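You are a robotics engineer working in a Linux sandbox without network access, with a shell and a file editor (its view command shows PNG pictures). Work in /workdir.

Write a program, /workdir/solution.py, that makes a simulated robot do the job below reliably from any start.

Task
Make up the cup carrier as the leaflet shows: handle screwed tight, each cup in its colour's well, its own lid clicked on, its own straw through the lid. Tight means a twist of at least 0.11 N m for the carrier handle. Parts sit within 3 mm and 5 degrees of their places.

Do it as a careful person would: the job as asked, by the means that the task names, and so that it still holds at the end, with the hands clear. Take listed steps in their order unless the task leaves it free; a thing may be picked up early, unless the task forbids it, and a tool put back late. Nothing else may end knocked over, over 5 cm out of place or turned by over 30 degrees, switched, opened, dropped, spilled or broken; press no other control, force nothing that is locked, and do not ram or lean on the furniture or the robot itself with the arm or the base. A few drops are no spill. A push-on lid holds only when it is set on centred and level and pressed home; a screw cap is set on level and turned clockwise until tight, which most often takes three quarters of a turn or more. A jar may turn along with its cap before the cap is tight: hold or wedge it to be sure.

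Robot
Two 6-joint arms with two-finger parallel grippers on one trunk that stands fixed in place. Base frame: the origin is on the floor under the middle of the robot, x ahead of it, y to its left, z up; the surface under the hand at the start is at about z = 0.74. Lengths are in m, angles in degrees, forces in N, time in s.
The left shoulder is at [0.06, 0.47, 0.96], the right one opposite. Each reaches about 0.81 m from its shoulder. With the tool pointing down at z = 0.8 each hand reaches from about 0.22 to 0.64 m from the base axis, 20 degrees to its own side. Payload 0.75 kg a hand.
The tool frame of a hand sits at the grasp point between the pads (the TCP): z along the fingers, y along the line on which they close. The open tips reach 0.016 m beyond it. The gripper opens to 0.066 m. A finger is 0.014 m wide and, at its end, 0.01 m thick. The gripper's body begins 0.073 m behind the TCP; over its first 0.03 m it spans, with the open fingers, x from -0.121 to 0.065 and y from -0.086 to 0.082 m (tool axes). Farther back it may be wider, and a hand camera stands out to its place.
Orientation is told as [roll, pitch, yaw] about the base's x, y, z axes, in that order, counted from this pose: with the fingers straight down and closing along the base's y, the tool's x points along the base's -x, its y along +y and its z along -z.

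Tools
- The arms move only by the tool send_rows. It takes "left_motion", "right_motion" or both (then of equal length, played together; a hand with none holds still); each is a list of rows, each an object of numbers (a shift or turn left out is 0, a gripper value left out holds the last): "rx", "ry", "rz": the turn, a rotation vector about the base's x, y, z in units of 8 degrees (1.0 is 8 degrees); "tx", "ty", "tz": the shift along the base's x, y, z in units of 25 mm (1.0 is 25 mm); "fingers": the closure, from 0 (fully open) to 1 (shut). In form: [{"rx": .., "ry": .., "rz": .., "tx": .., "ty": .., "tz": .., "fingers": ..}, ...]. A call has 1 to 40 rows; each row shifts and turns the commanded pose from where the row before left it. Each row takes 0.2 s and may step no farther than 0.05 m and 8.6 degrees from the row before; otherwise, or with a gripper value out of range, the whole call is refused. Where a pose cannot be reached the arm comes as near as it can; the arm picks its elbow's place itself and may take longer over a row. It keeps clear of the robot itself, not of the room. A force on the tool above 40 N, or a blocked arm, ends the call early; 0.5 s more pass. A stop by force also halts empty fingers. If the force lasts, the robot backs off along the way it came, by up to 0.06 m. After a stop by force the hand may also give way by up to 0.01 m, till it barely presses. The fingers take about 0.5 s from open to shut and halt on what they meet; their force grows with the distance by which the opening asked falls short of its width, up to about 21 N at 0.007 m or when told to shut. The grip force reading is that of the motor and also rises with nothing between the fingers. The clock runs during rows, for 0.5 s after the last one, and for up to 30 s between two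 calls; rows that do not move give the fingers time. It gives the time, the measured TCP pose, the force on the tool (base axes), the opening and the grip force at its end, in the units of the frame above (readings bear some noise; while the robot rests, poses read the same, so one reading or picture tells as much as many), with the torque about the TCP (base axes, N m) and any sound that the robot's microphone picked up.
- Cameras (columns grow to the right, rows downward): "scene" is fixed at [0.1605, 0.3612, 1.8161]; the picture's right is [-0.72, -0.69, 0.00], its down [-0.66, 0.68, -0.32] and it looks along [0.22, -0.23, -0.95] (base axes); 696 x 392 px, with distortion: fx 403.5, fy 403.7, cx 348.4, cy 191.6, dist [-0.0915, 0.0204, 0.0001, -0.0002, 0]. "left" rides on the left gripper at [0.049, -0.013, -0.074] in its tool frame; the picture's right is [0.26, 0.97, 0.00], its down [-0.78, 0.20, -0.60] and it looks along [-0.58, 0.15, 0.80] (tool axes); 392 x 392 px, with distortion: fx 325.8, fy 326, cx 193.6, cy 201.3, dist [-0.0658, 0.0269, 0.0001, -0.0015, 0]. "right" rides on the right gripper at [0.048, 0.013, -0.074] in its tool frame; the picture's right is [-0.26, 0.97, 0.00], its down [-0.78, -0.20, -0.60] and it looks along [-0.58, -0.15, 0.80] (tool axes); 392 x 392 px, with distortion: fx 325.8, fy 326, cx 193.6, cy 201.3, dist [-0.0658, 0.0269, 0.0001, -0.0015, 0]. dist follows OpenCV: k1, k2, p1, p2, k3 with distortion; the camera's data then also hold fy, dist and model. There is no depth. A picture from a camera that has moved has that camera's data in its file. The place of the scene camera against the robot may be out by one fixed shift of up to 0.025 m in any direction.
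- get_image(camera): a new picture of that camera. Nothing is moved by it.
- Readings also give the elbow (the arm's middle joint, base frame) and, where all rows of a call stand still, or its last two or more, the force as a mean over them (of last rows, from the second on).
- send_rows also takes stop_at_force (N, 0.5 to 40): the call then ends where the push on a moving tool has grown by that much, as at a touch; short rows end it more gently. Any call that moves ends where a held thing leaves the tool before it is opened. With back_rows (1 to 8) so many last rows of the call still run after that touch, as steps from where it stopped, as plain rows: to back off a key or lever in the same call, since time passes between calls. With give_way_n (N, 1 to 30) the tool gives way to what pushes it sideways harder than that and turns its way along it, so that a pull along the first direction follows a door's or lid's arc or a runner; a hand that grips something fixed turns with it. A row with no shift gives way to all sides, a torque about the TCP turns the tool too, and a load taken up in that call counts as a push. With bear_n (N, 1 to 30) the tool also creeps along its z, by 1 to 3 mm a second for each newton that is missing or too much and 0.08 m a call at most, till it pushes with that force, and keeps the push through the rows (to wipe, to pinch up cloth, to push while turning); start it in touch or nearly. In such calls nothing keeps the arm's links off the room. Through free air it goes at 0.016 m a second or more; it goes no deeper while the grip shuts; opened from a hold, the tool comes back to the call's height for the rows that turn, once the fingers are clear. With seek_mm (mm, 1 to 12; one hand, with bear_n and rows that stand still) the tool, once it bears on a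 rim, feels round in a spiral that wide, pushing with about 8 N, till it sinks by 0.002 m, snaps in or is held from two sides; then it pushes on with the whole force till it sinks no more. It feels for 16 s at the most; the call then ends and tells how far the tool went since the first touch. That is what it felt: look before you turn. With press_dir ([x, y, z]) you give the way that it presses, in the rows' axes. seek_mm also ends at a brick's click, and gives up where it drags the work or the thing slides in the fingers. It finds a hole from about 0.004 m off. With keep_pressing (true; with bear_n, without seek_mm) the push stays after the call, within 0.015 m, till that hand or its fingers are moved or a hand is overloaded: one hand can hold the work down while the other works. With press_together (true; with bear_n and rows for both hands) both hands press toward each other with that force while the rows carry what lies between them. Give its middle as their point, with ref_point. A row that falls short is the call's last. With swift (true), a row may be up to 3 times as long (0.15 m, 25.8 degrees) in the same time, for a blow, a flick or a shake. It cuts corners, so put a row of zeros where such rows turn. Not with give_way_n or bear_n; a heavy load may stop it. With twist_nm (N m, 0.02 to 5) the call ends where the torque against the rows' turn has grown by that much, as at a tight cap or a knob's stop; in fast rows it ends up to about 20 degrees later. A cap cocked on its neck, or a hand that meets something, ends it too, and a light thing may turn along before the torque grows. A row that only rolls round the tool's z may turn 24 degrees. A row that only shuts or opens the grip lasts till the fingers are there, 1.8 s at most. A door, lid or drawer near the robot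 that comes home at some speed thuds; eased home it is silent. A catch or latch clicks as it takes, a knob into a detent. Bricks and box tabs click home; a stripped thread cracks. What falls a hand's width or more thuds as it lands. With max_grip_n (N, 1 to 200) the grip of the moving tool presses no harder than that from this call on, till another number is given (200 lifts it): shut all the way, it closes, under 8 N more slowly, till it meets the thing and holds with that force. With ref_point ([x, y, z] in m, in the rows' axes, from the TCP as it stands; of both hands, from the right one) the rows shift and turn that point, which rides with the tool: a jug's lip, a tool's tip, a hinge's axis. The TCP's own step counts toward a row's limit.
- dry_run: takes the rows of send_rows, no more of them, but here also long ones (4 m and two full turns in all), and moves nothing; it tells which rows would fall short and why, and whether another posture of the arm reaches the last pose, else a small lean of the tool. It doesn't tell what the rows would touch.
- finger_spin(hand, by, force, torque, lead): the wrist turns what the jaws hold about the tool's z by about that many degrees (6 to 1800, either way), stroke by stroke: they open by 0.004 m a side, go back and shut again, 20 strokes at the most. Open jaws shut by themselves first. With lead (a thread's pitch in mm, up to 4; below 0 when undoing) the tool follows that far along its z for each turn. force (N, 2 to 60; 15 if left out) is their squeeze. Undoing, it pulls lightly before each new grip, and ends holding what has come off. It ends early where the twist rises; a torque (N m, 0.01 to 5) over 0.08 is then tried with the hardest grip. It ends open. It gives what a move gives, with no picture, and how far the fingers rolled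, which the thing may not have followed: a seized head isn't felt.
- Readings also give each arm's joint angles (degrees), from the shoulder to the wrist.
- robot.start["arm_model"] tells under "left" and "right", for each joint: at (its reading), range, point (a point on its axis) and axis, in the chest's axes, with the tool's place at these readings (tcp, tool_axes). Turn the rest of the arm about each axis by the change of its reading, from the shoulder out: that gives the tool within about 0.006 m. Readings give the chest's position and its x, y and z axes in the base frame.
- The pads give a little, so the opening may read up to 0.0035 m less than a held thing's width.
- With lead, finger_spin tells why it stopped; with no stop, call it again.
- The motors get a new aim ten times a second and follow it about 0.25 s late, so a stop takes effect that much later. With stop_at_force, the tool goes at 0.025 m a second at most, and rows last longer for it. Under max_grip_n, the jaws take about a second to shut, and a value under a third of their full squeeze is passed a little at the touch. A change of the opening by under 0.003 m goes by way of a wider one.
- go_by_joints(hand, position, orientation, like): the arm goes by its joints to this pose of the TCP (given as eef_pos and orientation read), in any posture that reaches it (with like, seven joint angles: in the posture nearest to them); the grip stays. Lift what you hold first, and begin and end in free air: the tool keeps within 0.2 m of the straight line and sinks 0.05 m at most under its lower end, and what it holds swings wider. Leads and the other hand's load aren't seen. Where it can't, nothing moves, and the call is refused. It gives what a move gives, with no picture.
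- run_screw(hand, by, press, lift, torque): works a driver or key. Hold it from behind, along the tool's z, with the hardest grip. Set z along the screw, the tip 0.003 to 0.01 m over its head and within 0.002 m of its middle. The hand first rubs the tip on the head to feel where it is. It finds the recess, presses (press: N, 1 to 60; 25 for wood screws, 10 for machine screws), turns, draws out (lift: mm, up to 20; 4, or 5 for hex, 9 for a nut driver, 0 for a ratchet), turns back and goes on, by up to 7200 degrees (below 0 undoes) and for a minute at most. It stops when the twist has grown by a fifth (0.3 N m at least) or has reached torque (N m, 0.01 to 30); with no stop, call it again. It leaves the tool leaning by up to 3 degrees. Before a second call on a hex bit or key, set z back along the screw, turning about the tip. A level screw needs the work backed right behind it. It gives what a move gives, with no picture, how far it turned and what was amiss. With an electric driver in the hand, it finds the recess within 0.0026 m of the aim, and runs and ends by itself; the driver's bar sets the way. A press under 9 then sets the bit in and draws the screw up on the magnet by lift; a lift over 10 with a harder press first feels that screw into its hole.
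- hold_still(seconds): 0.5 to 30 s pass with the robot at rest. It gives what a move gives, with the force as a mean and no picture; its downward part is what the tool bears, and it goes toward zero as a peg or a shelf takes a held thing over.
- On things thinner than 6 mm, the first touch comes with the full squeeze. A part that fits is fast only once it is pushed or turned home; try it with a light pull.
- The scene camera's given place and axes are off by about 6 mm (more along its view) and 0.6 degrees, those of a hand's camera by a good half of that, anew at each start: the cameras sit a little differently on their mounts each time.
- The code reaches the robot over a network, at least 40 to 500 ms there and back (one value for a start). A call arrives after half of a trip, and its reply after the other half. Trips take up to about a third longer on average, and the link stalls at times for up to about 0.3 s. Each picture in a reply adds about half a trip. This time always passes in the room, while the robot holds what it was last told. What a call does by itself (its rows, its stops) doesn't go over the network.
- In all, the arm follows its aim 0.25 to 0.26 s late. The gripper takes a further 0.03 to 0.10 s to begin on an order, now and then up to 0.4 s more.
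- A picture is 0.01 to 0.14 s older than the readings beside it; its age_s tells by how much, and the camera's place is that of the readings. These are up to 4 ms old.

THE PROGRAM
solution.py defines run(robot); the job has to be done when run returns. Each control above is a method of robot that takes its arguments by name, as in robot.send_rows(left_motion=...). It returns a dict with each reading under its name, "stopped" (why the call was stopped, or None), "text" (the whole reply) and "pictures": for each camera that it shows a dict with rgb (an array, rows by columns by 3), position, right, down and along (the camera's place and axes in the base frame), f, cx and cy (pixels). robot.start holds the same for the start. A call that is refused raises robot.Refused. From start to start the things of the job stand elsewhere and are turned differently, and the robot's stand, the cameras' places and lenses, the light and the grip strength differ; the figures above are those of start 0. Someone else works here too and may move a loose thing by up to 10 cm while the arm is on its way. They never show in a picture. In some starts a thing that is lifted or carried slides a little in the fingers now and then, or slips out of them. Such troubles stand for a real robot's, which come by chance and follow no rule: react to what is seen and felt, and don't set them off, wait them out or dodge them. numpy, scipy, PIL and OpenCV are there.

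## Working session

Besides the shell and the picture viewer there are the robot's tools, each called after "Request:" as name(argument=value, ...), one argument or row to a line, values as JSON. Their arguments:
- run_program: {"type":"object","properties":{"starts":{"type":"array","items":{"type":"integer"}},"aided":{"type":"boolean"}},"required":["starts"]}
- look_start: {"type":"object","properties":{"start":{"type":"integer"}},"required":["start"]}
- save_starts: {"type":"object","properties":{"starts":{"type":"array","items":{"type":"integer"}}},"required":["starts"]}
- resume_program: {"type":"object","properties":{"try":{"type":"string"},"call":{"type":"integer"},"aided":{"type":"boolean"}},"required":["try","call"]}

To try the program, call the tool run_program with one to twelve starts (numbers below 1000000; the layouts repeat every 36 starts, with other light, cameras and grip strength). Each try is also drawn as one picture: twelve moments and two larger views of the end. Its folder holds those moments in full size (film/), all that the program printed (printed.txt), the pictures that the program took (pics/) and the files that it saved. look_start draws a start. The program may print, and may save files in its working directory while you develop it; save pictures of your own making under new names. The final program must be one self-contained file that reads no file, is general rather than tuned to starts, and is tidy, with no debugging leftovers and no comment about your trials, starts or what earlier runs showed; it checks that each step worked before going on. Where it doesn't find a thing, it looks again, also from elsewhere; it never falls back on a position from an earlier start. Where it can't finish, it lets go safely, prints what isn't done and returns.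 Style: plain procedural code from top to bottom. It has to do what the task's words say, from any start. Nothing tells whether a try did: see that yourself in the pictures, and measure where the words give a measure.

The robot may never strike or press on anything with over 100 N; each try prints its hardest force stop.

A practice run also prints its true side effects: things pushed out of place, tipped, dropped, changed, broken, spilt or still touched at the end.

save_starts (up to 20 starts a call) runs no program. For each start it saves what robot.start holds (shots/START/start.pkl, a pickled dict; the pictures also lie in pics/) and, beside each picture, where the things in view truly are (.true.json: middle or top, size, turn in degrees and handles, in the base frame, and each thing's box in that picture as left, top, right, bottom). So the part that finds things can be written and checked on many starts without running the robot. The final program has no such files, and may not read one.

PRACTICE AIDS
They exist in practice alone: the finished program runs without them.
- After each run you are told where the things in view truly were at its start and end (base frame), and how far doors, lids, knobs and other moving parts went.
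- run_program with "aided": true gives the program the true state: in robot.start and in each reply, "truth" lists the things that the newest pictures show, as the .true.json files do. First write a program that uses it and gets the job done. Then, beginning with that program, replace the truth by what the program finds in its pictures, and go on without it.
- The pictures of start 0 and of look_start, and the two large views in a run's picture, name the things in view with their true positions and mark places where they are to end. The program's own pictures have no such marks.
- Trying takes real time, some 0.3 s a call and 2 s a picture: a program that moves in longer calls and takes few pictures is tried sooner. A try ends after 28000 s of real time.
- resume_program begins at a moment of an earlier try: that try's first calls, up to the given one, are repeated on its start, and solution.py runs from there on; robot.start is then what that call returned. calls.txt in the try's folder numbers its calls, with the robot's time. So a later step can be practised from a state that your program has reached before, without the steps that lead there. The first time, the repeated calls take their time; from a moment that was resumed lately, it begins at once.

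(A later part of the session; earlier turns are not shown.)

```bash
cd /workdir && cat src/a_base.py
```

```text
"""Make up the cup carrier: handle, cups, lids and straws, in the leaflet's order.

The joint readings are some degrees off, so one Kalman filter holds the errors of the arms and
cameras together with the poses of all things, and is fed with outlines found in the pictures.
Grasps, views and paths are planned against that model.

Lengths are in m and angles in radians. Poses are 4 x 4 frames; a thing's frame lies at its foot,
with z along its axis. Small motions are 6-vectors: shift, then turn.
"""
import cv2
import numpy as np
from scipy.spatial.transform import Rotation

HANDS = ("left", "right")
OTHER = {"left": "right", "right": "left"}
COLOURS = ("red", "green", "blue")
PLAIN, RED, GREEN, BLUE, WOOD, DARK = range(6)
LABELS = {"red": RED, "green": GREEN, "blue": BLUE}
TABLE = 0.74
DEG = np.pi / 180
UP = np.array([0.0, 0.0, 1.0])

state = {}    # the robot, its last reply and the filter
arms = {}     # per hand: readings, command and the model of the joints' lag
things = {}   # per camera or thing: its parent, its pose on it and its shape
fixtures = {}  # obstacles that are not tracked
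chance = np.random.default_rng(1)


class Setback(Exception):
    """A step did not work out; the text says which."""


# ---------------------------------------------------------------- frames

inverse = np.linalg.inv


def norm(vectors):
    return np.sqrt((vectors * vectors).sum(-1))


def unit(vectors):
    return vectors / (norm(vectors)[..., None] + 1e-12)


def frame(rotation, position):
    shape = np.broadcast_shapes(np.shape(rotation)[:-2], np.shape(position)[:-1])
    pose = np.zeros(shape + (4, 4))
    pose[..., :3, :3], pose[..., :3, 3], pose[..., 3, 3] = rotation, position, 1
    return pose


def shift(x=0.0, y=0.0, z=0.0):
    return frame(np.eye(3), np.stack(np.broadcast_arrays(x, y, z), -1))


def turn(axis, angle):
    pose = frame(np.eye(3), np.zeros(np.shape(angle) + (3,)))
    i, j = (axis + 1) % 3, (axis + 2) % 3
    pose[..., i, i] = pose[..., j, j] = np.cos(angle)
    pose[..., j, i], pose[..., i, j] = np.sin(angle), -np.sin(angle)
    return pose


def pointing(axis, position):
    """The frame at position whose z is turned onto axis by the shortest way."""
    half = unit(unit(axis) + [1e-6, 0, 1])
    rotation = (2 * half[..., :, None] * half[..., None, :] - np.eye(3)) * [-1, -1, 1]
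    return frame(rotation, position)


def put(pose, points):
    return points @ np.swapaxes(pose[..., :3, :3], -1, -2) + pose[..., None, :3, 3]


def twist(motion):
    return frame(Rotation.from_rotvec(motion[..., 3:]).as_matrix(), motion[..., :3])


def untwist(pose):
    return np.r_[pose[:3, 3], Rotation.from_matrix(pose[:3, :3]).as_rotvec()]


def adjoint(pose):
    """Carries a small motion from the axes of pose into those that pose is given in."""
    matrix = np.zeros((6, 6))
    matrix[:3, :3] = matrix[3:, 3:] = pose[:3, :3]
    matrix[:3, 3:] = np.cross(pose[:3, 3], pose[:3, :3], axis=0)
    return matrix


def spread(metres, degrees, about=np.eye(4)):
    """The covariance of a pose that may shift and turn this much along the axes of about."""
    root = adjoint(about) * np.r_[np.ones(3) * metres, np.ones(3) * degrees * DEG]
    return root @ root.T


# ---------------------------------------------------------------- arms

SHOULDER = {"left": np.array([0.06, 0.47, 0.96]), "right": np.array([0.06, -0.47, 0.96])}
LINKS = [shift(), shift(), shift(0.06, 0, 0.3), shift(), shift(0, 0, 0.3), shift()]
AXES = [2, 1, 1, 2, 1, 2]
WRIST_TO_TCP = 0.1997
LOWEST = np.array([-110, -80, 25, -168, -98, -168]) * DEG
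HIGHEST = np.array([110, 66, 165, 168, 116, 168]) * DEG
OPEN = 0.066


def links(hand, q):
    """The frames of the six joints and of the TCP."""
    frames = [shift(*SHOULDER[hand])]
    for k, (link, axis) in enumerate(zip(LINKS, AXES)):
        frames.append(frames[-1] @ link @ turn(axis, q[..., k]))
    return np.stack(frames[1:] + [frames[-1] @ shift(z=WRIST_TO_TCP)], -3)


def tool(hand, q):
    return links(hand, q)[..., 6, :, :]


def screws(frames):
    """The small motion, in base axes, that each joint gives the tool."""
    axes = frames[np.arange(6), :3, AXES]
    return np.c_[np.cross(frames[:6, :3, 3], axes), axes].T


def moments(frames):
    """Roughly the torque (N m) that the arm's own weight puts on each joint."""
    elbow, wrist, tcp = (frames[k, :3, 3] for k in (2, 4, 6))
    masses = [(2, 8, (frames[1, :3, 3] + elbow) / 2), (3, 9, (elbow + wrist) / 2), (6, 8, (wrist + tcp) / 2)]
    motions = screws(frames)
    return -sum((np.arange(6) < carried_by) * weight * (motions[2] + np.cross(point, UP) @ motions[3:])
                for carried_by, weight, point in masses)


def joints_for(hand, pose, bend):
    """The joint angles for a tool pose, with the wrist bent down (1) or up (-1); NaN out of reach."""
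    wrist = pose[..., :3, 3] - WRIST_TO_TCP * pose[..., :3, 2] - SHOULDER[hand]
    upper, lower, kink = np.hypot(0.06, 0.3), 0.3, np.arctan2(0.06, 0.3)
    cosine = (norm(wrist) ** 2 - upper ** 2 - lower ** 2) / (2 * upper * lower)
    elbow = np.arccos(np.where(np.abs(cosine) < 1, cosine, np.nan))
    waist = np.arctan2(wrist[..., 1], wrist[..., 0])
    shoulder = (np.arctan2(norm(wrist[..., :2]), wrist[..., 2])
                - np.arctan2(lower * np.sin(elbow), upper + lower * np.cos(elbow)))
    rest = turn(1, -shoulder - elbow) @ turn(2, -waist) @ pose
    return np.stack([waist, shoulder - kink, elbow + kink,
                     np.arctan2(bend * rest[..., 1, 2], bend * rest[..., 0, 2]),
                     bend * np.arccos(np.clip(rest[..., 2, 2], -1, 1)),
                     np.arctan2(bend * rest[..., 2, 1], -bend * rest[..., 2, 0])], -1)


def within_limits(hand, q):
    reading = q - state["x"][SLOTS[hand]][:6]
    return ((reading > LOWEST) & (reading < HIGHEST)).all(-1)


# ---------------------------------------------------------------- shapes

def round_part(label, profile, x=0.0, y=0.0, sides=64):
    """A convex part turned from a profile of (height, radius)."""
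    angles = np.arange(sides) * 2 * np.pi / sides
    points = np.array([[x + r * np.cos(a), y + r * np.sin(a), z] for z, r in profile for a in angles])
    radius, low, high = max(r for _, r in profile), profile[0][0], profile[-1][0]
    return dict(label=label, points=points, centre=shift(x, y, (low + high) / 2),
                size=np.array([radius, radius, (high - low) / 2, radius]))


def box_part(label, length, width, height):
    half = np.array([length, width, height]) / 2
    corners = np.array([[x, y, z] for z in (0, 2) for x in (-1, 1) for y in (-1, 1)])
    return dict(label=label, points=corners * half, centre=shift(z=half[2]), size=np.r_[half, 1.0])


PLATE = 0.0135      # the carrier's thickness
WELL_TOP = 0.046
STUD_TOP = 0.028
CUP = 0.118
LID = 0.022
STRAW = 0.175
KNOB = 0.18         # the height of the knob's middle on the handle
WELLS = {colour: 0.0625 * np.array([np.cos(angle * DEG), np.sin(angle * DEG)])
         for colour, angle in zip(COLOURS, (-150, -30, 90))}

SHAPES = {
    "carrier": [round_part(WOOD, [(0, 0.097), (PLATE, 0.097)])]
    + [round_part(LABELS[c], [(PLATE, 0.029), (WELL_TOP, 0.029)], *WELLS[c]) for c in COLOURS],
    "handle": [round_part(WOOD, [(0.16, 0.016), (0.2, 0.016)], sides=8),
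               round_part(PLAIN, [(0, 0.01), (0.016, 0.01), (0.022, 0.005)]),
               round_part(PLAIN, [(0.022, 0.005), (0.16, 0.005)])],
    "tray": [box_part(RED, 0.17, 0.14, 0.03)],
}
for colour, label in LABELS.items():
    SHAPES[colour + " cup"] = [round_part(label, [(0, 0.02), (0.113, 0.024)]),
                               round_part(label, [(0.113, 0.026), (CUP, 0.026)])]
    SHAPES[colour + " lid"] = [round_part(label, [(0, 0.0295), (0.011, 0.0295)]),
                               round_part(label, [(0.011, 0.011), (LID, 0.011)])]
    SHAPES[colour + " straw"] = [round_part(label, [(0, 0.004), (STRAW, 0.004)], sides=32)]


def kind(name):
    return name.split()[-1]


def solids(placed):
    """Stacks the parts of {name: (pose, parts)}; each part counts as a box cut by a cylinder."""
    rows = [(name, index, pose @ part["centre"], part["size"], part["label"])
            for name, (pose, parts) in placed.items() for index, part in enumerate(parts)]
    names, indices, poses, sizes, labels = (np.array(column) for column in zip(*rows))
    return dict(name=names, index=indices, into=inverse(poses), size=sizes, label=labels)


def distances(bodies, points):
    """The signed distance of each point (columns) from each solid (rows)."""
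    into = bodies["into"].astype(np.float32)
    x, y, z = np.abs(into[:, :3, :3] @ points.T.astype(np.float32) + into[:, :3, 3:]).transpose(1, 0, 2)
    half_x, half_y, half_z, radius = bodies["size"].T[:, :, None].astype(np.float32)
    across = np.maximum(np.maximum(x - half_x, y - half_y), np.sqrt(x * x + y * y) - radius)
    along = z - half_z
    return np.sqrt(np.maximum(across, 0) ** 2 + np.maximum(along, 0) ** 2) + np.minimum(np.maximum(across, along), 0)


def ray_hits(bodies, eye, points, margin):
    """Where the rays from eye enter each solid: 1 at the point, infinite where they miss."""
    start = put(bodies["into"], eye[None])
    way = put(bodies["into"], points) - start + 1e-12
    size = bodies["size"][:, None] + margin
    reach = size[..., :3] * np.sign(way)
    a, b = (way[..., :2] ** 2).sum(-1), (way * start)[..., :2].sum(-1)
    square = b * b - a * ((start[..., :2] ** 2).sum(-1) - size[..., 3] ** 2)
    root = np.sqrt(np.maximum(square, 0))
    enter = np.maximum(((-reach - start) / way).max(-1), (-b - root) / a)
    leave = np.minimum(((reach - start) / way).min(-1), (-b + root) / a)
    return np.where((square > 0) & (enter < leave) & (leave > 0), enter, np.inf)


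# ---------------------------------------------------------------- the filter

CAMERAS = ("left camera", "right camera", "scene camera")
SLOTS = {hand: slice(18 * k, 18 * k + 18) for k, hand in enumerate(HANDS)}
SLOTS.update({name: slice(36 + 6 * k, 42 + 6 * k) for k, name in enumerate(CAMERAS + tuple(SHAPES))})
STATES = 36 + 6 * (len(CAMERAS) + len(SHAPES))

# An arm's true angles: its readings + a fixed offset + sag under its weight + slack that comes and goes.
OFFSET = np.array([2, 2, 2, 4, 4, 4]) * DEG
SAG = np.array([0, 0.1, 0.1, 0.5, 0.5, 0]) * DEG
SLACK = np.array([0.04, 0.04, 0.04, 0.08, 0.08, 0.08]) * DEG


def joint_error(hand, reading):
    offset, sag, slack = state["x"][SLOTS[hand]].reshape(3, 6)
    return offset + sag * moments(links(hand, reading)) + slack


def joints(hand):
    """The arm's true joint angles now."""
    return arms[hand]["reading"] + joint_error(hand, arms[hand]["reading"])


def readings():
    return {hand: arms[hand]["reading"] for hand in HANDS}


def locate(name, at=None):
    """The pose of a hand, camera or thing at the given readings, and its derivative by the filter's state."""
    derivative = np.zeros((6, STATES))
    if name is None:
        return np.eye(4), derivative
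    if name in HANDS:
        reading = (at or readings())[name]
        frames = links(name, reading + joint_error(name, reading))
        motions = screws(frames)
        derivative[:, SLOTS[name]] = np.c_[motions, motions * moments(frames), motions]
        return frames[6], derivative
    parent, derivative = locate(things[name]["parent"], at)
    pose = parent @ things[name]["base"] @ twist(state["x"][SLOTS[name]])
    derivative[:, SLOTS[name]] = adjoint(pose)
    return pose, derivative


def where(name):
    return locate(name)[0]


def attach(name, parent, pose, doubt):
    """From now on name, which is at pose within the covariance doubt, rides on parent."""
    things[name] = dict(parent=parent, base=inverse(where(parent)) @ pose)
    slot = SLOTS[name]
    state["x"][slot] = state["P"][slot] = state["P"][:, slot] = 0
    loosen(name, doubt)


def loosen(name, doubt):
    state["P"][SLOTS[name], SLOTS[name]] += doubt


def fade_slack(hand, moved):
    kept = 0.95 * np.exp(-moved / 0.7)
    slot = slice(SLOTS[hand].start + 12, SLOTS[hand].stop)
    state["x"][slot] *= kept
    state["P"][slot] *= kept
    state["P"][:, slot] *= kept
    state["P"][slot, slot] += np.diag(SLACK ** 2) * (1 - kept ** 2)


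def gain(covariance, derivative, noise):
    """The Kalman gain, and the covariance of the surprise."""
    expected = derivative @ covariance @ derivative.T + noise
    return np.linalg.solve(expected, derivative @ covariance).T, expected


def present():
    return [name for name in SHAPES if name in things]


def surroundings(skip=(), more=None):
    """All known things and fixtures, and any more that are given, as solids."""
    placed = {name: (where(name), SHAPES[name]) for name in present()} | fixtures | (more or {})
    return solids({name: entry for name, entry in placed.items() if name not in skip})
```

```bash
cd /workdir && cat src/b_vision.py
```

```text
# ---------------------------------------------------------------- pictures

EDGE_NOISE = 0.5    # px, of one point of an outline
EDGE_BIAS = 0.25    # px, common to all its points
SHAPE_NOISE = spread(0.0001, 0.05)
# The corners of a finger in the tool's frame, when shut.
FINGER = np.array([[x, y, 0.0157] for x in (-0.0012, 0.0088) for y in (0, 0.00175)]
                  + [[x, y, -0.04] for x in (-0.0204, 0.02) for y in (0.0052, 0.0258)])


def colour_cast(rgb):
    """The logarithm of red and blue over green on the picture's white surfaces."""
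    pixels = cv2.resize(rgb, None, fx=0.25, fy=0.25, interpolation=cv2.INTER_AREA).reshape(-1, 3) + 1.0
    tints = np.log(pixels[:, [0, 2]] / pixels[:, [1]])
    tints = tints[(pixels.max(1) > 50) & (np.abs(tints + [0, 0.05]) < 0.25).all(1)]
    if len(tints) < 100:
        return np.zeros(2)
    cast = np.array([np.median(tints[:, 0]), np.percentile(tints[:, 1], 70)])
    for _ in range(5):
        away = norm(tints - cast)
        cast = np.median(tints[away <= max(0.06, away.min())], 0)
    return cast


def colour_labels(rgb):
    smooth = cv2.GaussianBlur(rgb, (0, 0), 0.6).clip(0) + 4
    redness, blueness = np.log(smooth[..., 0] / smooth[..., 1]), np.log(smooth[..., 2] / smooth[..., 1])
    labels = np.full(redness.shape, PLAIN, np.uint8)
    labels[smooth.max(2) < 42] = DARK
    labels[(redness > 0.17) & (blueness < -0.12)] = WOOD
    labels[(redness > 0.25) & (blueness > -0.33 * redness - 0.02)] = RED
    labels[(redness < -0.17) & (blueness < -0.1)] = GREEN
    labels[(blueness > 0.22) & (redness < 0.1)] = BLUE
    labels[smooth.max(2) < 20] = DARK
    return labels


def to_pixels(picture, points):
    return points[..., :2] / points[..., 2:] * picture["focal"] + picture["middle"]


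def robot_depth(picture):
    """For each pixel, about how far off the robot itself is there; infinite where it does not show."""
    patches, into = [], inverse(picture["pose"])
    angles = np.arange(12) * np.pi / 6
    for hand in HANDS:
        q, gap = picture["at"][hand] + joint_error(hand, picture["at"][hand]), arms[hand]["gap"]
        own = things[picture["camera"]]["parent"] == hand
        for side in (1, -1):
            corners = put(into @ tool(hand, q), (FINGER + [0, gap / 2, 0]) * [1, side, 1])
            patches += [(0 if own else corners[:, 2].mean() - 0.02, corners)]
        centres, radii = arm_balls(hand, q, gap)
        for centre, radius in zip(put(into, centres), radii):
            if radius > 0.01 and not own:
                ring = put(pointing(centre, centre), np.c_[np.cos(angles), np.sin(angles), 0 * angles] * (1.2 * radius))
                patches.append((centre[2], ring))
    depth = np.full(picture["shape"], np.inf, np.float32)
    for distance, corners in sorted(patches, key=lambda patch: -patch[0]):
        if corners[:, 2].min() > 0.005:
            cv2.fillConvexPoly(depth, cv2.convexHull(to_pixels(picture, corners).round().astype(np.int32)), float(distance))
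    return cv2.erode(depth, np.ones((7, 7), np.uint8))


def bare_picture(camera, at):
    """What is known of a picture before it is taken at the given readings."""
    picture = dict(state["lenses"][camera], camera=camera, at=at, pose=locate(camera, at)[0])
    return picture | dict(robot=robot_depth(picture))


def develop(camera, shot):
    """Undistorts and white-balances a shot, and labels its colours."""
    picture = bare_picture(camera, readings())
    state["casts"][camera].append(colour_cast(shot["rgb"]))
    red, blue = np.median(state["casts"][camera], 0)
    matrix = np.array([[shot["f"], 0, shot["cx"]], [0, shot["fy"], shot["cy"]], [0, 0, 1]])
    maps = cv2.initUndistortRectifyMap(matrix, np.array(shot["dist"]), None, matrix, picture["shape"][::-1], cv2.CV_32FC1)
    balanced = (shot["rgb"] * np.exp([-red, 0, -blue])).astype(np.float32)
    picture["rgb"] = cv2.remap(balanced, *maps, cv2.INTER_CUBIC)
    picture["labels"] = colour_labels(picture["rgb"])
    picture["labels"][(picture["robot"] < np.inf) & (picture["labels"] == PLAIN) | (picture["robot"] == 0)] = DARK
    return picture


def shoot(camera):
    source = camera.split()[0]
    return develop(camera, state["robot"].get_image(camera=source)["pictures"][source])


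# ---------------------------------------------------------------- outlines

def in_view(picture, points, border=5):
    pixels = to_pixels(picture, points)
    return (points[..., 2] > 0.03) & ((pixels > border) & (pixels < np.array(picture["shape"][::-1]) - border)).all(-1)


def outline(name, pose, picture, others):
    """Points on the visible outline of a thing, in its own frame, with their outward normals and labels."""
    view = inverse(picture["pose"]) @ pose
    found = [(np.zeros((0, 3)), np.zeros((0, 2)), np.zeros(0, int))]
    for index, part in enumerate(SHAPES[name]):
        corners = part["points"]
        seen = put(view, corners)
        flat = (seen[:, :2] / seen[:, 2:].clip(0.02) * picture["focal"]).astype(np.float32)
        ring = cv2.convexHull(flat, returnPoints=False)[:, 0]
        after = np.roll(ring, -1)
        sides = flat[after] - flat[ring]
        ends = np.cumsum(norm(sides) + 1e-6)
        along = np.arange(1.0, ends[-1], max(3, ends[-1] / 250))
        side = np.searchsorted(ends, along)
        back = ((ends[side] - along) / (norm(sides)[side] + 1e-6))[:, None]
        points = corners[ring[side]] * back + corners[after[side]] * (1 - back)
        keep = in_view(picture, put(view, points)) & (np.minimum(seen[ring, 2], seen[after, 2])[side] > 0.02)
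        found.append((points[keep], unit(sides[side, ::-1] * [1, -1])[keep], np.full(keep.sum(), index)))
    points, normals, indices = (np.concatenate(column) for column in zip(*found))
    labels = np.array([part["label"] for part in SHAPES[name]])[indices]
    columns, rows = to_pixels(picture, put(view, points)).round().astype(int).T
    clear = picture["robot"][rows, columns] > put(view, points)[:, 2]
    eye, placed = picture["pose"][:3, 3], put(pose, points)
    beside = placed + np.c_[normals / picture["focal"], 0 * indices] @ picture["pose"][:3, :3].T * 2.5 * norm(placed - eye)[:, None]
    for bodies, own in ((solids({name: (pose, SHAPES[name])}), True), (others, False)):
        foreign = (bodies["index"][:, None] != indices) | (not own)
        hidden = ray_hits(bodies, eye, placed, -0.0005) < 1
        hits = ray_hits(bodies, eye, beside, 0)
        blends = (bodies["label"][:, None] == labels) & (labels != PLAIN) & (hits < np.inf)
        clear &= ~(foreign & (hidden | blends | (hits < 0.97))).any(0)
    return points[clear], normals[clear], labels[clear]


def find_edges(picture, pixels, normals, labels, reach):
    """Searches along each normal for the edge where the label ends; gives offsets, finds and uncovered points."""
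    steps = np.arange(-reach - 3, reach + 3.01, 0.5)
    lines = (pixels[:, None] + steps[:, None] * normals[:, None]).astype(np.float32)
    rgb = cv2.remap(picture["rgb"], lines[..., 0], lines[..., 1], cv2.INTER_CUBIC)
    seen = cv2.remap(picture["labels"], lines[..., 0], lines[..., 1], cv2.INTER_NEAREST, borderValue=DARK)
    rgb -= rgb.mean(2, keepdims=True) * np.where(labels == PLAIN, 0, 0.8)[:, None, None]    # shadows count for little
    slope = np.pad(norm(rgb[:, 2:] - rgb[:, :-2]), ((0, 0), (1, 1)))

    def near(values, *offsets):
        return sum(values[:, 6 + k:len(steps) - 6 + k] * 1.0 for k in offsets) / len(offsets)

    mine, dark = seen == labels[:, None], seen == DARK
    ending = np.where(labels[:, None] == PLAIN, near(mine, -3) * 0.6 + near(~mine, 4) * 0.4,
                      near(mine, -1, -2, -3) - near(mine, 4, 5, 6))
    score = ((near(slope, 0) >= near(slope, -1)) & (near(slope, 0) > near(slope, 1)) & (near(slope, 0) > 2.5)
             & (ending > 0.5) & (near(dark, 4, 5, 6) < 0.5))
    score = score * ending * np.sqrt(near(slope, 0)) * np.exp(-0.5 * (steps[6:-6] / reach) ** 2)
    rows, best = np.arange(len(pixels)), score.argmax(1)
    before, peak, beyond = (slope[rows, best + k] for k in (5, 6, 7))
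    offsets = steps[best + 6] + 0.25 * (before - beyond) / np.minimum(before - 2 * peak + beyond, -1e-6)
    return offsets, score[rows, best] > 0, ~dark[:, np.abs(steps) < 4].any(1)


def edge_derivative(picture, pose, points, normals):
    """How far outline points move along their normals, in px, for a small motion of the thing."""
    view = inverse(picture["pose"]) @ pose
    seen = put(view, points)
    across = normals * picture["focal"] / seen[:, 2:]
    way = np.c_[across, -(across * seen[:, :2]).sum(1) / seen[:, 2]] @ view[:3, :3]
    return np.c_[way, np.cross(points, way)]


def condense(derivative, misses, weights):
    """Boils many edge points down to six equations of unit noise, allowing for a common bias of the edges."""
    rows = np.c_[np.ones(len(misses)), derivative, misses] * (np.sqrt(weights) / EDGE_NOISE)[:, None]
    triangle = np.linalg.qr(np.vstack([rows, np.diag([1 / EDGE_BIAS] + [0] * 7)]), mode="r")
    return triangle[1:7, 1:7], triangle[1:7, 7]


def fit(name, guess, doubt, pictures, reach):
    """Lays a thing's outline on the edges in the pictures, starting reach px around the guess.

    Gives the pose, its equations, the number of outline points in plain view and the share that fits.
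    """
    pose, others, firmness = guess, surroundings([name]), inverse(doubt)
    for reach in np.r_[np.geomspace(max(reach, 3), 2.5, 2 + int(reach / 4)), 2.5]:
        matches = []
        for picture in pictures:
            points, normals, labels = outline(name, pose, picture, others)
            if len(points):
                pixels = to_pixels(picture, put(inverse(picture["pose"]) @ pose, points))
                offsets, found, bare = find_edges(picture, pixels, normals, labels, round(2 * reach) / 2)
                matches.append((picture, points, normals, (pixels * normals).sum(1) + offsets, found, bare, labels))
        if not matches:
            return dict(pose=guess, seen=0, share=0.0)
        found, bare, labels = (np.concatenate([match[k] for match in matches]) for k in (4, 5, 6))
        for scale in (reach / 2, reach / 4, max(reach / 8, 0.5)):
            misses = np.concatenate([(to_pixels(picture, put(inverse(picture["pose"]) @ pose, points)) * normals).sum(1) - edges
                                     for picture, points, normals, edges, *_ in matches])
            derivative = np.vstack([edge_derivative(match[0], pose, *match[1:3]) for match in matches])
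            weights = found / (1 + (misses / scale) ** 2) * np.where(labels == PLAIN, min(0.7, 5 / reach ** 2), 1)
            matrix, rest = condense(derivative, misses, weights)
            step = -np.linalg.solve(matrix.T @ matrix + firmness, matrix.T @ rest + firmness @ untwist(inverse(guess) @ pose))
            pose, rest, misses = pose @ twist(step), rest + matrix @ step, misses + derivative @ step
    counts = bare * np.where(labels == PLAIN, 0.3, 1)
    share = counts @ (found & (np.abs(misses) < 1)) / max(counts.sum(), 1)
    return dict(pose=pose, matrix=matrix, rest=rest, seen=counts.sum(), share=share)


def observe(name, picture, guess=None):
    """Feeds the filter with a thing's outline. True if it is there, False if not, None if it is hidden."""
    picture["pose"], eye_derivative = locate(picture["camera"], picture["at"])
    pose, derivative = locate(name, picture["at"])
    derivative = adjoint(inverse(pose)) @ (derivative - eye_derivative)
    points, normals, _ = outline(name, pose, picture, surroundings([name]))
    if len(points) < 15:
        return None
    doubt = derivative @ state["P"] @ derivative.T + spread(0.0015, 1, SHAPES[name][0]["centre"])
    moves = edge_derivative(picture, pose, points, normals)
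    reach = np.clip(2.5 * np.sqrt(((moves @ doubt) * moves).sum(1).mean()), 3, 16)
    result = fit(name, pose if guess is None else guess, doubt, [picture], reach)
    if result["seen"] < 15:
        return None
    if result["share"] < 0.55:
        return False
    matrix = result["matrix"]
    surprise = -result["rest"] - matrix @ untwist(inverse(result["pose"]) @ pose)
    noise = np.eye(6) + matrix @ SHAPE_NOISE @ matrix.T
    weights, expected = gain(state["P"], matrix @ derivative, noise)
    if surprise @ np.linalg.solve(expected, surprise) > 30 and guess is None:
        if result["share"] < 0.7 or result["seen"] < 30:
            return None
        loosen(name, spread(0.003, 1.5, SHAPES[name][0]["centre"]))
        weights, expected = gain(state["P"], matrix @ derivative, noise)
    state["x"] += weights @ surprise
    state["P"] -= weights @ expected @ weights.T
    return True


def glance(camera):
    """Takes a picture and tells for each known thing what observe made of it."""
    picture = shoot(camera)
    return {name: observe(name, picture) for name in present()}


# ---------------------------------------------------------------- finding things

def occupancy(points, label, pictures):
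    """For each point, the share of the pictures that show the label there; other things may hide it."""
    flat = points.reshape(-1, 3).T.astype(np.float32)
    yes, total = np.zeros(flat.shape[1], np.float32), np.full(flat.shape[1], 0.4, np.float32)
    worth = np.array([1, 0.3, 0.3, 0.3, 0.3, 0], np.float32)
    worth[label] = 1
    for picture in pictures:
        into = inverse(picture["pose"]).astype(np.float32)
        x, y, z = into[:3, :3] @ flat + into[:3, 3:]
        z = np.maximum(z, 1e-4)
        column, row = ((part / z * np.float32(focal) + np.float32(middle + 1.5)).clip(0, size + 1).astype(np.int32)
                       for part, focal, middle, size in zip((x, y), picture["focal"], picture["middle"], picture["shape"][::-1]))
        seen = np.pad(picture["labels"], 1, constant_values=DARK)[row, column]
        yes += seen == label
        total += worth[seen]
    return (yes / total).reshape(points.shape[:-1])


def likeness(name, poses, pictures):
    """How well a thing at each pose fills its colours in the pictures, with none of them around it."""
    parts = [part for part in SHAPES[name] if part["label"] != PLAIN]
    parts = parts if name == "carrier" else parts[:1]
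    count, score = 10 if name == "carrier" else 24, 0
    angles = np.arange(count) * 2.4
    for part in parts:
        ways = np.c_[np.cos(angles), np.sin(angles)]
        ways /= np.abs(ways).max(1, keepdims=True) if name == "tray" else 1
        skin = np.c_[ways, np.linspace(-0.9, 0.9, count)] * part["size"][:3]
        around = np.vstack([skin + np.c_[ways, 0 * angles] * 0.007, np.outer([-1, 1, 1, 1], UP) * (part["size"][2] + 0.016)])
        inside = skin * ([0.8, 0.8, 1] if part["size"][0] > 0.01 else [0, 0, 1])
        filled = occupancy(put(poses @ part["centre"], np.vstack([inside, around])), part["label"], pictures)
        score = score + filled[:, :count].mean(1) - 0.8 * filled[:, count:].mean(1)
    return score / len(parts)


def candidates(name, pictures, low, high):
    """The few poses within a box at which the colours in the pictures suit a thing best."""
    part, flat = SHAPES[name][0], name in ("carrier", "tray")
    count = int(np.clip(np.prod(np.subtract(high, low)) * 2e6, 5e4, 4e5))
    points = chance.uniform(low, high, (count, 3))
    points = points[occupancy(points, part["label"], pictures) > 0.55]
    others = surroundings([name])
    points = points[distances(others, points).min(0) > 0.002][:1500]
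    if len(points) == 0:
        return []
    apart = norm(points[:, None] - points)
    first = chance.integers(len(points), size=2500)
    second = ((apart[first] < 2 * part["size"][:3].max()) * chance.random(apart[first].shape)).argmax(1)
    upright = (chance.random(len(first)) < 0.4) | flat
    axes = np.where(upright[:, None], UP, points[first] - points[second] + 1e-6)
    poses = pointing(axes, (points[first] + points[second]) / 2) @ turn(2, chance.uniform(0, 2 * np.pi, len(first)))
    poses[upright, 2, 3] = TABLE + part["centre"][2, 3] + (0 if flat else 0.005)

    def rate(centres):
        placed = centres @ inverse(part["centre"])
        buried = (distances(others, centres[:, :3, 3]).min(0) < 0) | (placed[:, 2, 3] < TABLE - 0.005)
        return likeness(name, placed, pictures) - buried

    scores = rate(poses)
    best = np.argsort(-scores)[:60]
    poses, scores, each = poses[best], scores[best], np.arange(len(best))
    freedom = np.array([1, 1, 0, 0, 0, 20] if flat else [1, 1, 1, 15, 15, 0])
    for size in (0.01, 0.006, 0.004, 0.002, 0.0015, 0.001):
        steps = chance.normal(0, size, (len(best), 16, 6)) * freedom * (chance.random((len(best), 16, 6)) < 0.6)
        steps[:, 0] = 0
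        trials = poses[:, None] @ twist(steps.reshape(-1, 6)).reshape(-1, 16, 4, 4)
        rated = rate(trials.reshape(-1, 4, 4)).reshape(-1, 16)
        poses, scores = trials[each, rated.argmax(1)], rated.max(1)
    distinct = []
    for pose in poses[np.argsort(-scores)]:
        if all(norm(pose[:3, 3] - other[:3, 3]) > 0.025 for other in distinct):
            distinct.append(pose)
    ends = [np.eye(4)] if flat else [np.eye(4), turn(0, np.pi)]
    return [pose @ end @ inverse(part["centre"]) for pose in distinct[:4] for end in ends]


def search(name, pictures, low=(0.2, -0.6, TABLE), high=(0.85, 0.75, 0.96)):
    """The pose at which the pictures show a thing, or None."""
    for picture in pictures:
        picture["pose"] = locate(picture["camera"], picture["at"])[0]
    centre = SHAPES[name][0]["centre"]
    best, best_score = None, 0.5
    for guess in candidates(name, pictures, low, high):
        middle = (guess @ centre)[None, :3, 3]
        showing = [picture for picture in pictures if in_view(picture, put(inverse(picture["pose"]), middle))[0]]
        showing = sorted(showing, key=lambda picture: norm(picture["pose"][:3, 3] - middle[0]))[:4]
        result = fit(name, guess, spread(0.005, 6, centre), showing, 7)
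        sunk = min(put(result["pose"], part["points"])[:, 2].min() for part in SHAPES[name]) < TABLE - 0.008
        score = result["share"] * result["seen"] / (result["seen"] + 10)
        if score > best_score and not sunk:
            best, best_score = result["pose"], score
    return best
```

```bash
cd /workdir && cat src/c_motion.py
```

```text
# ---------------------------------------------------------------- driving the arms

TOOL_DOWN = np.diag([-1.0, 1.0, -1.0])
# A joint stops short of its command by a constant, a share of its load and its friction.
LAG = np.array([[0, -0.9, -0.43, 0, -0.08, 0], [0] * 6, [0.12, 0.7, 0.52, 0.25, 0.27, 0.1]]).T * DEG
LAG_DOUBT = np.array([[0.1, 0.6, 0.4, 0.1, 0.2, 0.1], [0, 0.15, 0.15, 0.3, 0.3, 0], [0.08, 0.25, 0.2, 0.15, 0.15, 0.08]]).T * DEG
STIFFNESS = np.array([60, 265, 227, 20, 80, 15])    # N m / rad


def note(reply):
    """Takes over the readings of a reply; the tool's pose refines the coarser joint angles."""
    state["reply"] = reply
    for hand, sign in zip(HANDS, (-1, 1)):
        q = np.array(reply[hand + "_joint angles"])[[0, 1, 3, 4, 5, 6]] * [sign, 1, 1, sign, 1, sign] * DEG
        frames = links(hand, q)
        rotation = Rotation.from_euler("xyz", reply[hand + "_orientation"], degrees=True).as_matrix() @ TOOL_DOWN
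        miss = untwist(inverse(frames[6]) @ frame(rotation, reply[hand + "_eef_pos"]))
        trust = np.repeat([3.0, 1.0], 3)
        motions = adjoint(inverse(frames[6])) @ screws(frames) * trust[:, None]
        q += np.linalg.solve(motions.T @ motions + np.eye(6), motions.T @ (miss * trust))
        moved = norm(q - arms[hand].get("reading", q))
        if moved > 0.05 * DEG:
            fade_slack(hand, moved)
        arms[hand].update(reading=q, gap=reply[hand + "_finger_gap"])
    return reply


def lag_terms(hand, reading, direction):
    return np.c_[np.ones(6), moments(links(hand, reading)), direction * np.ones(6)]


def command_for(hand, reading, direction):
    """The pose to command so that joints that move in this direction stop at reading."""
    return tool(hand, reading + (arms[hand]["lag"] * lag_terms(hand, reading, direction)).sum(1))


def learn_lag(hand, wanted, direction):
    """Corrects the lag model of the joints that have clearly moved."""
    arm = arms[hand]
    terms = lag_terms(hand, wanted, direction)
    for joint in np.flatnonzero(np.abs(direction) == 1):
        arm["lag doubt"][joint, 0, 0] += (0.03 * DEG) ** 2
        weights, expected = gain(arm["lag doubt"][joint], terms[[joint]], (0.08 * DEG) ** 2)
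        arm["lag"][joint] += weights[:, 0] * np.clip(wanted[joint] - arm["reading"][joint], -0.5 * DEG, 0.5 * DEG)
        arm["lag doubt"][joint] -= weights @ expected @ weights.T


def send(hand, poses, **options):
    """Leads the commanded pose through poses, one row or more each; gives the reason if it was stopped."""
    arm, rows = arms[hand], []
    for pose in poses:
        step = np.r_[(pose - arm["command"])[:3, 3] / 0.025, untwist(pose @ inverse(arm["command"]))[3:] / (8 * DEG)]
        count = int(max(norm(step[:3]) / 1.9, norm(step[3:]) / 1.05)) + 1
        rows += [dict(zip(("tx", "ty", "tz", "rx", "ry", "rz"), (step / count).tolist()))] * count
        arm["command"] = pose
    for first in range(0, len(rows), 40):
        reply = note(state["robot"].send_rows(**{hand + "_motion": rows[first:first + 40]}, **options))
        if reply["stopped"]:
            arm.update(command=command_for(hand, arm["reading"], 0), in_step=False)
            return reply["stopped"]
    return None


def restate_command(hand):
    """In free air, commands a pose outright, for the rows that follow to count from."""
    arm = arms[hand]
    arm.update(command=command_for(hand, arm["reading"], 0), in_step=True)
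    orientation = Rotation.from_matrix(arm["command"][:3, :3] @ TOOL_DOWN).as_euler("xyz", degrees=True)
    try:
        note(state["robot"].go_by_joints(hand=hand, position=arm["command"][:3, 3].tolist(), orientation=orientation.tolist(),
                                         like=state["reply"][hand + "_joint angles"]))
    except state["robot"].Refused:
        arm["in_step"] = False


def follow(hand, path, free=True, **options):
    """Moves through true joint angles, one set a row, and leaves the joints resting amid their friction."""
    wanted = np.array([q - joint_error(hand, q - state["x"][SLOTS[hand]][:6]) for q in path])
    steps = np.diff(np.vstack([arms[hand]["reading"], wanted]), axis=0)
    directions = np.clip(steps / (0.03 * DEG), -1, 1)
    late = np.clip(steps[-3:].sum(0) / (0.03 * DEG), -1, 1)
    commands = [command_for(hand, q, direction) for q, direction in zip(wanted[:-1], directions)]
    stopped = send(hand, commands + [command_for(hand, wanted[-1], late)] * 3 + [command_for(hand, wanted[-1], 0)], **options)
    if stopped and not options:
        raise Setback(f"the {hand} arm was stopped: {stopped}")
    if free and not stopped:
        learn_lag(hand, wanted[-1], late * (np.abs(steps[-3:].sum(0)) > 0.15 * DEG))
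    return stopped


def eased(count):
    """count steps from 0 to 1 that start and end gently."""
    speeds = np.minimum(np.minimum(np.arange(count), np.arange(count)[::-1]) + 0.5, 2)
    return np.cumsum(speeds) / speeds.sum()


def trace(hand, poses):
    """The joint angles for a series of tool poses, in the arm's present posture."""
    now = joints(hand)
    path = joints_for(hand, poses, np.sign(now[4]))
    if np.isnan(path).any() or np.abs(np.diff(np.vstack([now, path]), axis=0)).max() > 30 * DEG:
        raise Setback(f"the {hand} arm cannot reach")
    return path


def glide(hand, goal, step=0.012, **options):
    """Moves the tool in a straight line."""
    start = where(hand)
    way = untwist(inverse(start) @ goal)
    count = int(max(norm(way[:3]) / step, norm(way[3:]) / (4 * DEG)) * 1.2 + 1.5)
    return follow(hand, trace(hand, start @ twist(eased(count)[:, None] * way)), **options)


def set_fingers(hand, gap):
    """Opens the fingers to gap, or with gap 0 shuts them with their full force."""
    note(state["robot"].send_rows(**{hand + "_motion": [dict(fingers=float(np.clip(1 - gap / OPEN, 0, 1)))] * 2}))


# ---------------------------------------------------------------- keeping clear

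CLOSE = 0.008    # the least room at a working pose
WIDE = 0.028     # the room kept on the way
# Balls (x, y, z, radius) in the tool's frame. Those at the fingertips are too small, as these may come closer.
FINGER_BALLS = np.array([[x, y, z, r] for xs, y, z, r in [
    ((-1, 5), 5, 11, -2), ((-1, 6), 6, 1, 1), ((-4, 8), 8, -11, 4), ((-7, 9), 11, -25, 7),
    ((-11, 11), 16, -42, 12), ((-15, 15), 17, -60, 14)] for x in xs]) / 1000
PALM_BALLS = np.array([[x, y, -88, 18] for x in (-22, 12) for y in range(-69, 70, 23)] + [
    [-10, 0, -125, 36], [51, -13, -83, 20], [35, -10, -105, 18], [-95, 0, -117, 31], [-62, 0, -120, 28],
    [0, 0, -165, 42], [0, 0, -200, 42]]) / 1000
ARM_SHARES = np.linspace(0, 0.8, 5)[:, None]
ARM_RADII = np.repeat([0.06, 0.045, 0.038], [1, 4, 5])


def load(hand):
    """The name of what the hand holds, or None."""
    return next((name for name in present() if things[name]["parent"] == hand), None)


def thing_balls(name):
    """Small balls that line a thing's surface."""
    balls = []
    for part in SHAPES[name]:
        radius, half = part["size"][0], part["size"][2]
        angles = np.linspace(0, 2 * np.pi, 8 if radius > 0.007 else 1, endpoint=False)
        for z in np.linspace(0.004 - half, half - 0.004, int(half / 0.011) + 1):
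            balls += [[(radius - 0.004) * np.cos(a), (radius - 0.004) * np.sin(a), part["centre"][2, 3] + z, 0.004] for a in angles]
    return np.array(balls)


def hand_balls(hand, pose, gap):
    """The centres and radii of balls that cover a hand."""
    balls = np.vstack([FINGER_BALLS, FINGER_BALLS * [1, -1, 1, 1], PALM_BALLS * [1, 1 if hand == "left" else -1, 1, 1]])
    opening = np.outer(np.repeat([0.5, -0.5, 0], [len(FINGER_BALLS)] * 2 + [len(PALM_BALLS)]), [0, 1, 0])
    return put(pose, balls[:, :3] + np.asarray(gap)[..., None, None] * opening), balls[:, 3]


def arm_balls(hand, q, gap):
    """The same for the whole arm; the upper arm and forearm come last."""
    frames = links(hand, q)
    centres, radii = hand_balls(hand, frames[..., 6, :, :], gap)
    shoulder, elbow, wrist = (frames[..., k, None, :3, 3] for k in (1, 2, 4))
    return (np.concatenate([centres, shoulder + (elbow - shoulder) * ARM_SHARES, elbow + (wrist - elbow) * ARM_SHARES], -2),
            np.r_[radii, ARM_RADII])


def ball_gaps(first, first_radii, second, second_radii):
    """The least distance between two sets of balls."""
    squares = (first ** 2).sum(-1)[..., :, None] + (second ** 2).sum(-1)[..., None, :] - 2 * first @ np.swapaxes(second, -1, -2)
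    return (np.sqrt(np.abs(squares)) - first_radii[:, None] - second_radii).min((-1, -2))


def obstacles(hand, skip=(), other_arm=True):
    """What a hand has to keep clear of, and the balls of its load."""
    held, other = load(hand), OTHER[hand]
    scene = dict(solids=surroundings([held, *skip], state["unknown"]), load=np.zeros((0, 4)), arm=None)
    if held and held not in skip:
        scene["load"] = thing_balls(held)
        scene["load"][:, :3] = put(inverse(where(hand)) @ where(held), scene["load"][:, :3])
    if other_arm:
        scene["arm"] = arm_balls(other, joints(other), arms[other]["gap"])
    return scene


def room(hand, q, scene, gap=None):
    """The distance from the arm and its load to the nearest obstacle, for each row of joint angles."""
    gap = np.broadcast_to(arms[hand]["gap"] if gap is None else gap, len(q))
    if len(q) > 200:
        return np.concatenate([room(hand, q[k:k + 200], scene, gap[k:k + 200]) for k in range(0, len(q), 200)])
    centres, radii = arm_balls(hand, q, gap)
    own = ball_gaps(centres[:, :-12], radii[:-12], centres[:, -10:], radii[-10:]) + 0.015
    centres = np.concatenate([centres, put(tool(hand, q), scene["load"][:, :3])], 1)
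    radii = np.r_[radii, scene["load"][:, 3]]
    nearest = distances(scene["solids"], centres.reshape(-1, 3)).min(0).reshape(centres.shape[:2])
    least = np.minimum((np.minimum(nearest, centres[..., 2] - TABLE) - radii).min(1), own)
    return np.minimum(least, ball_gaps(centres, radii, *scene["arm"])) if scene["arm"] else least


# ---------------------------------------------------------------- paths

LEVERS = np.array([0.5, 0.5, 0.4, 0.15, 0.22, 0.1])    # m of the hand's travel for a joint's radian


def route(hand, goal):
    """Joint angles between which straight moves lead clear of everything to goal."""
    scene, ends = obstacles(hand), np.array([joints(hand), goal])
    at_ends = room(hand, ends, scene)

    def advance(start, end):
        """How far the way is clear from start to end, and whether that is all of it."""
        line = np.linspace(start, end, int(norm((end - start) * LEVERS) / 0.015) + 2)
        needed = (at_ends - 0.002 + 0.1 * norm((line[:, None] - ends) * LEVERS)).min(1).clip(None, WIDE)
        blocked = np.flatnonzero(room(hand, line, scene) < needed)
        return (line[max(blocked[0] - 2, 0)], False) if len(blocked) else (end, True)

    def grow(tree, target):
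        branch = min(tree, key=lambda branch: norm((branch[-1] - target) * LEVERS))
        reached, arrived = advance(branch[-1], target)
        tree.append(branch + [reached])
        return arrived

    trees = [[[ends[0]]], [[ends[1]]]]
    joined = grow(trees[0], goal)
    for attempt in range(500):
        if joined:
            break
        tree, opposite = trees[attempt % 2], trees[1 - attempt % 2]
        raised = np.array([0, -0.2, -0.2, 0, 0, 0]) + chance.normal(0, 0.2 + min(attempt / 150, 0.6), 6) * [0.6, 0.6, 0.6, 1, 1, 1]
        middle = ends[attempt % 2] + (ends[1 - attempt % 2] - ends[attempt % 2]) * chance.random() ** 2
        offset = state["x"][SLOTS[hand]][:6]
        grow(tree, np.clip(middle + raised, LOWEST + offset, HIGHEST + offset))
        joined = grow(opposite, tree[-1][-1])
    if not joined:
        raise Setback(f"no clear way for the {hand} arm")
    path = trees[0][-1][:-1] + trees[1][-1][::-1]
    for _ in range(25 if len(path) > 2 else 0):
        first, second = np.sort(chance.choice(len(path) - 1, 2, replace=False))
        cut = [path[k] + (path[k + 1] - path[k]) * chance.random() for k in (first, second)]
        if advance(*cut)[1]:
            path = path[:first + 1] + cut + path[second + 1:]
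    corners = [path[0]]
    while len(path) > 1:
        path = path[next((k for k in range(len(path) - 1, 1, -1) if advance(path[0], path[k])[1]), 1):]
        corners.append(path[0])
    return corners


def travel(hand, goal):
    """Takes the arm to true joint angles, round whatever is in the way."""
    for _ in range(3):
        if not arms[hand]["in_step"]:
            restate_command(hand)
        corners, path = route(hand, goal), []
        for start, end in zip(corners, corners[1:]):
            poses = tool(hand, np.linspace(start, end, 11))
            steps = np.array([untwist(step) for step in inverse(poses[:-1]) @ poses[1:]])
            rows = max(norm(steps[:, :3]).max() / 0.035, norm(steps[:, 3:]).max() / (7.5 * DEG), np.abs(end - start).max() / (100 * DEG))
            path += list(start + eased(int(10 * rows) + 3)[:, None] * (end - start))
        follow(hand, path)
        if np.abs(joints(hand) - goal).max() < 5 * DEG:
            return
    raise Setback(f"the {hand} arm does not get to its goal")


def park(hand):
    """Moves an arm up and to its own side."""
    side = 1 if hand == "left" else -1
    goal = np.array([side * 5, -35, 115, 0, 85, 0]) * DEG
    if norm((joints(hand) - goal) * LEVERS) > 0.05:
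        travel(hand, goal)


# ---------------------------------------------------------------- choosing views

def offset_derivative(name, base, key, at=None):
    """How the filter's state moves name against base at the frame key; tilts count as at 5 cm."""
    derivative = adjoint(inverse(key)) @ (locate(name, at)[1] - locate(base, at)[1])
    return derivative * np.array([1, 1, 0.5, 0.05, 0.05, 0])[:, None]


def doubt_of(derivative, covariance):
    return np.sqrt(np.trace(derivative @ covariance @ derivative.T))


def foresee(hand, q, names):
    """The filter's covariance as a picture of these things from the joint angles q would leave it."""
    picture = bare_picture(hand + " camera", readings() | {hand: q - joint_error(hand, q)})
    eye_derivative, covariance = locate(picture["camera"], picture["at"])[1], state["P"]
    for name in names:
        pose, derivative = locate(name, picture["at"])
        points, normals, labels = outline(name, pose, picture, surroundings([name]))
        weights = np.where(labels == PLAIN, 0.2, 0.6)
        if weights.sum() > 12:
            matrix, _ = condense(edge_derivative(picture, pose, points, normals), 0 * weights, weights)
            weights, expected = gain(covariance, matrix @ adjoint(inverse(pose)) @ (derivative - eye_derivative),
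                                     np.eye(6) + matrix @ SHAPE_NOISE @ matrix.T)
            covariance = covariance - weights @ expected @ weights.T
    return covariance


def viewpoints(hand, target, near, far, count=1500):
    """Clear joint angles from which the hand's camera faces target, the handiest first."""
    ways = unit(chance.normal(size=(count, 3)))
    ways[:, 2] = np.abs(ways[:, 2])
    eyes = pointing(-ways, target + ways * chance.uniform(near, far, (count, 1))) @ turn(2, chance.uniform(0, 2 * np.pi, count))
    q = joints_for(hand, eyes @ inverse(things[hand + " camera"]["base"]), 1)
    q = q[within_limits(hand, q) & (q[:, 4] > 15 * DEG) & (np.abs(q[:, 3]) < 120 * DEG)]
    q = q[room(hand, q, obstacles(hand)) > WIDE] if len(q) else q
    return q[np.argsort(norm((q - joints(hand)) * LEVERS))]


def go_to_view(hand, target, names, derivative, near=0.13, far=0.35):
    """Takes the hand's camera to where seeing these things tells most about derivative. False if nowhere."""
    views = viewpoints(hand, target, near, far)
    views = views[np.unique((np.linspace(0, 0.99, 36) ** 2 * len(views)).astype(int))] if len(views) else views
    costs = [doubt_of(derivative, foresee(hand, q, names)) * (1 + 0.3 * norm((q - joints(hand)) * LEVERS)) for q in views]
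    for best in np.argsort(costs)[:3]:
        try:
            travel(hand, views[best])
            return True
        except Setback:
            continue
    return False
```

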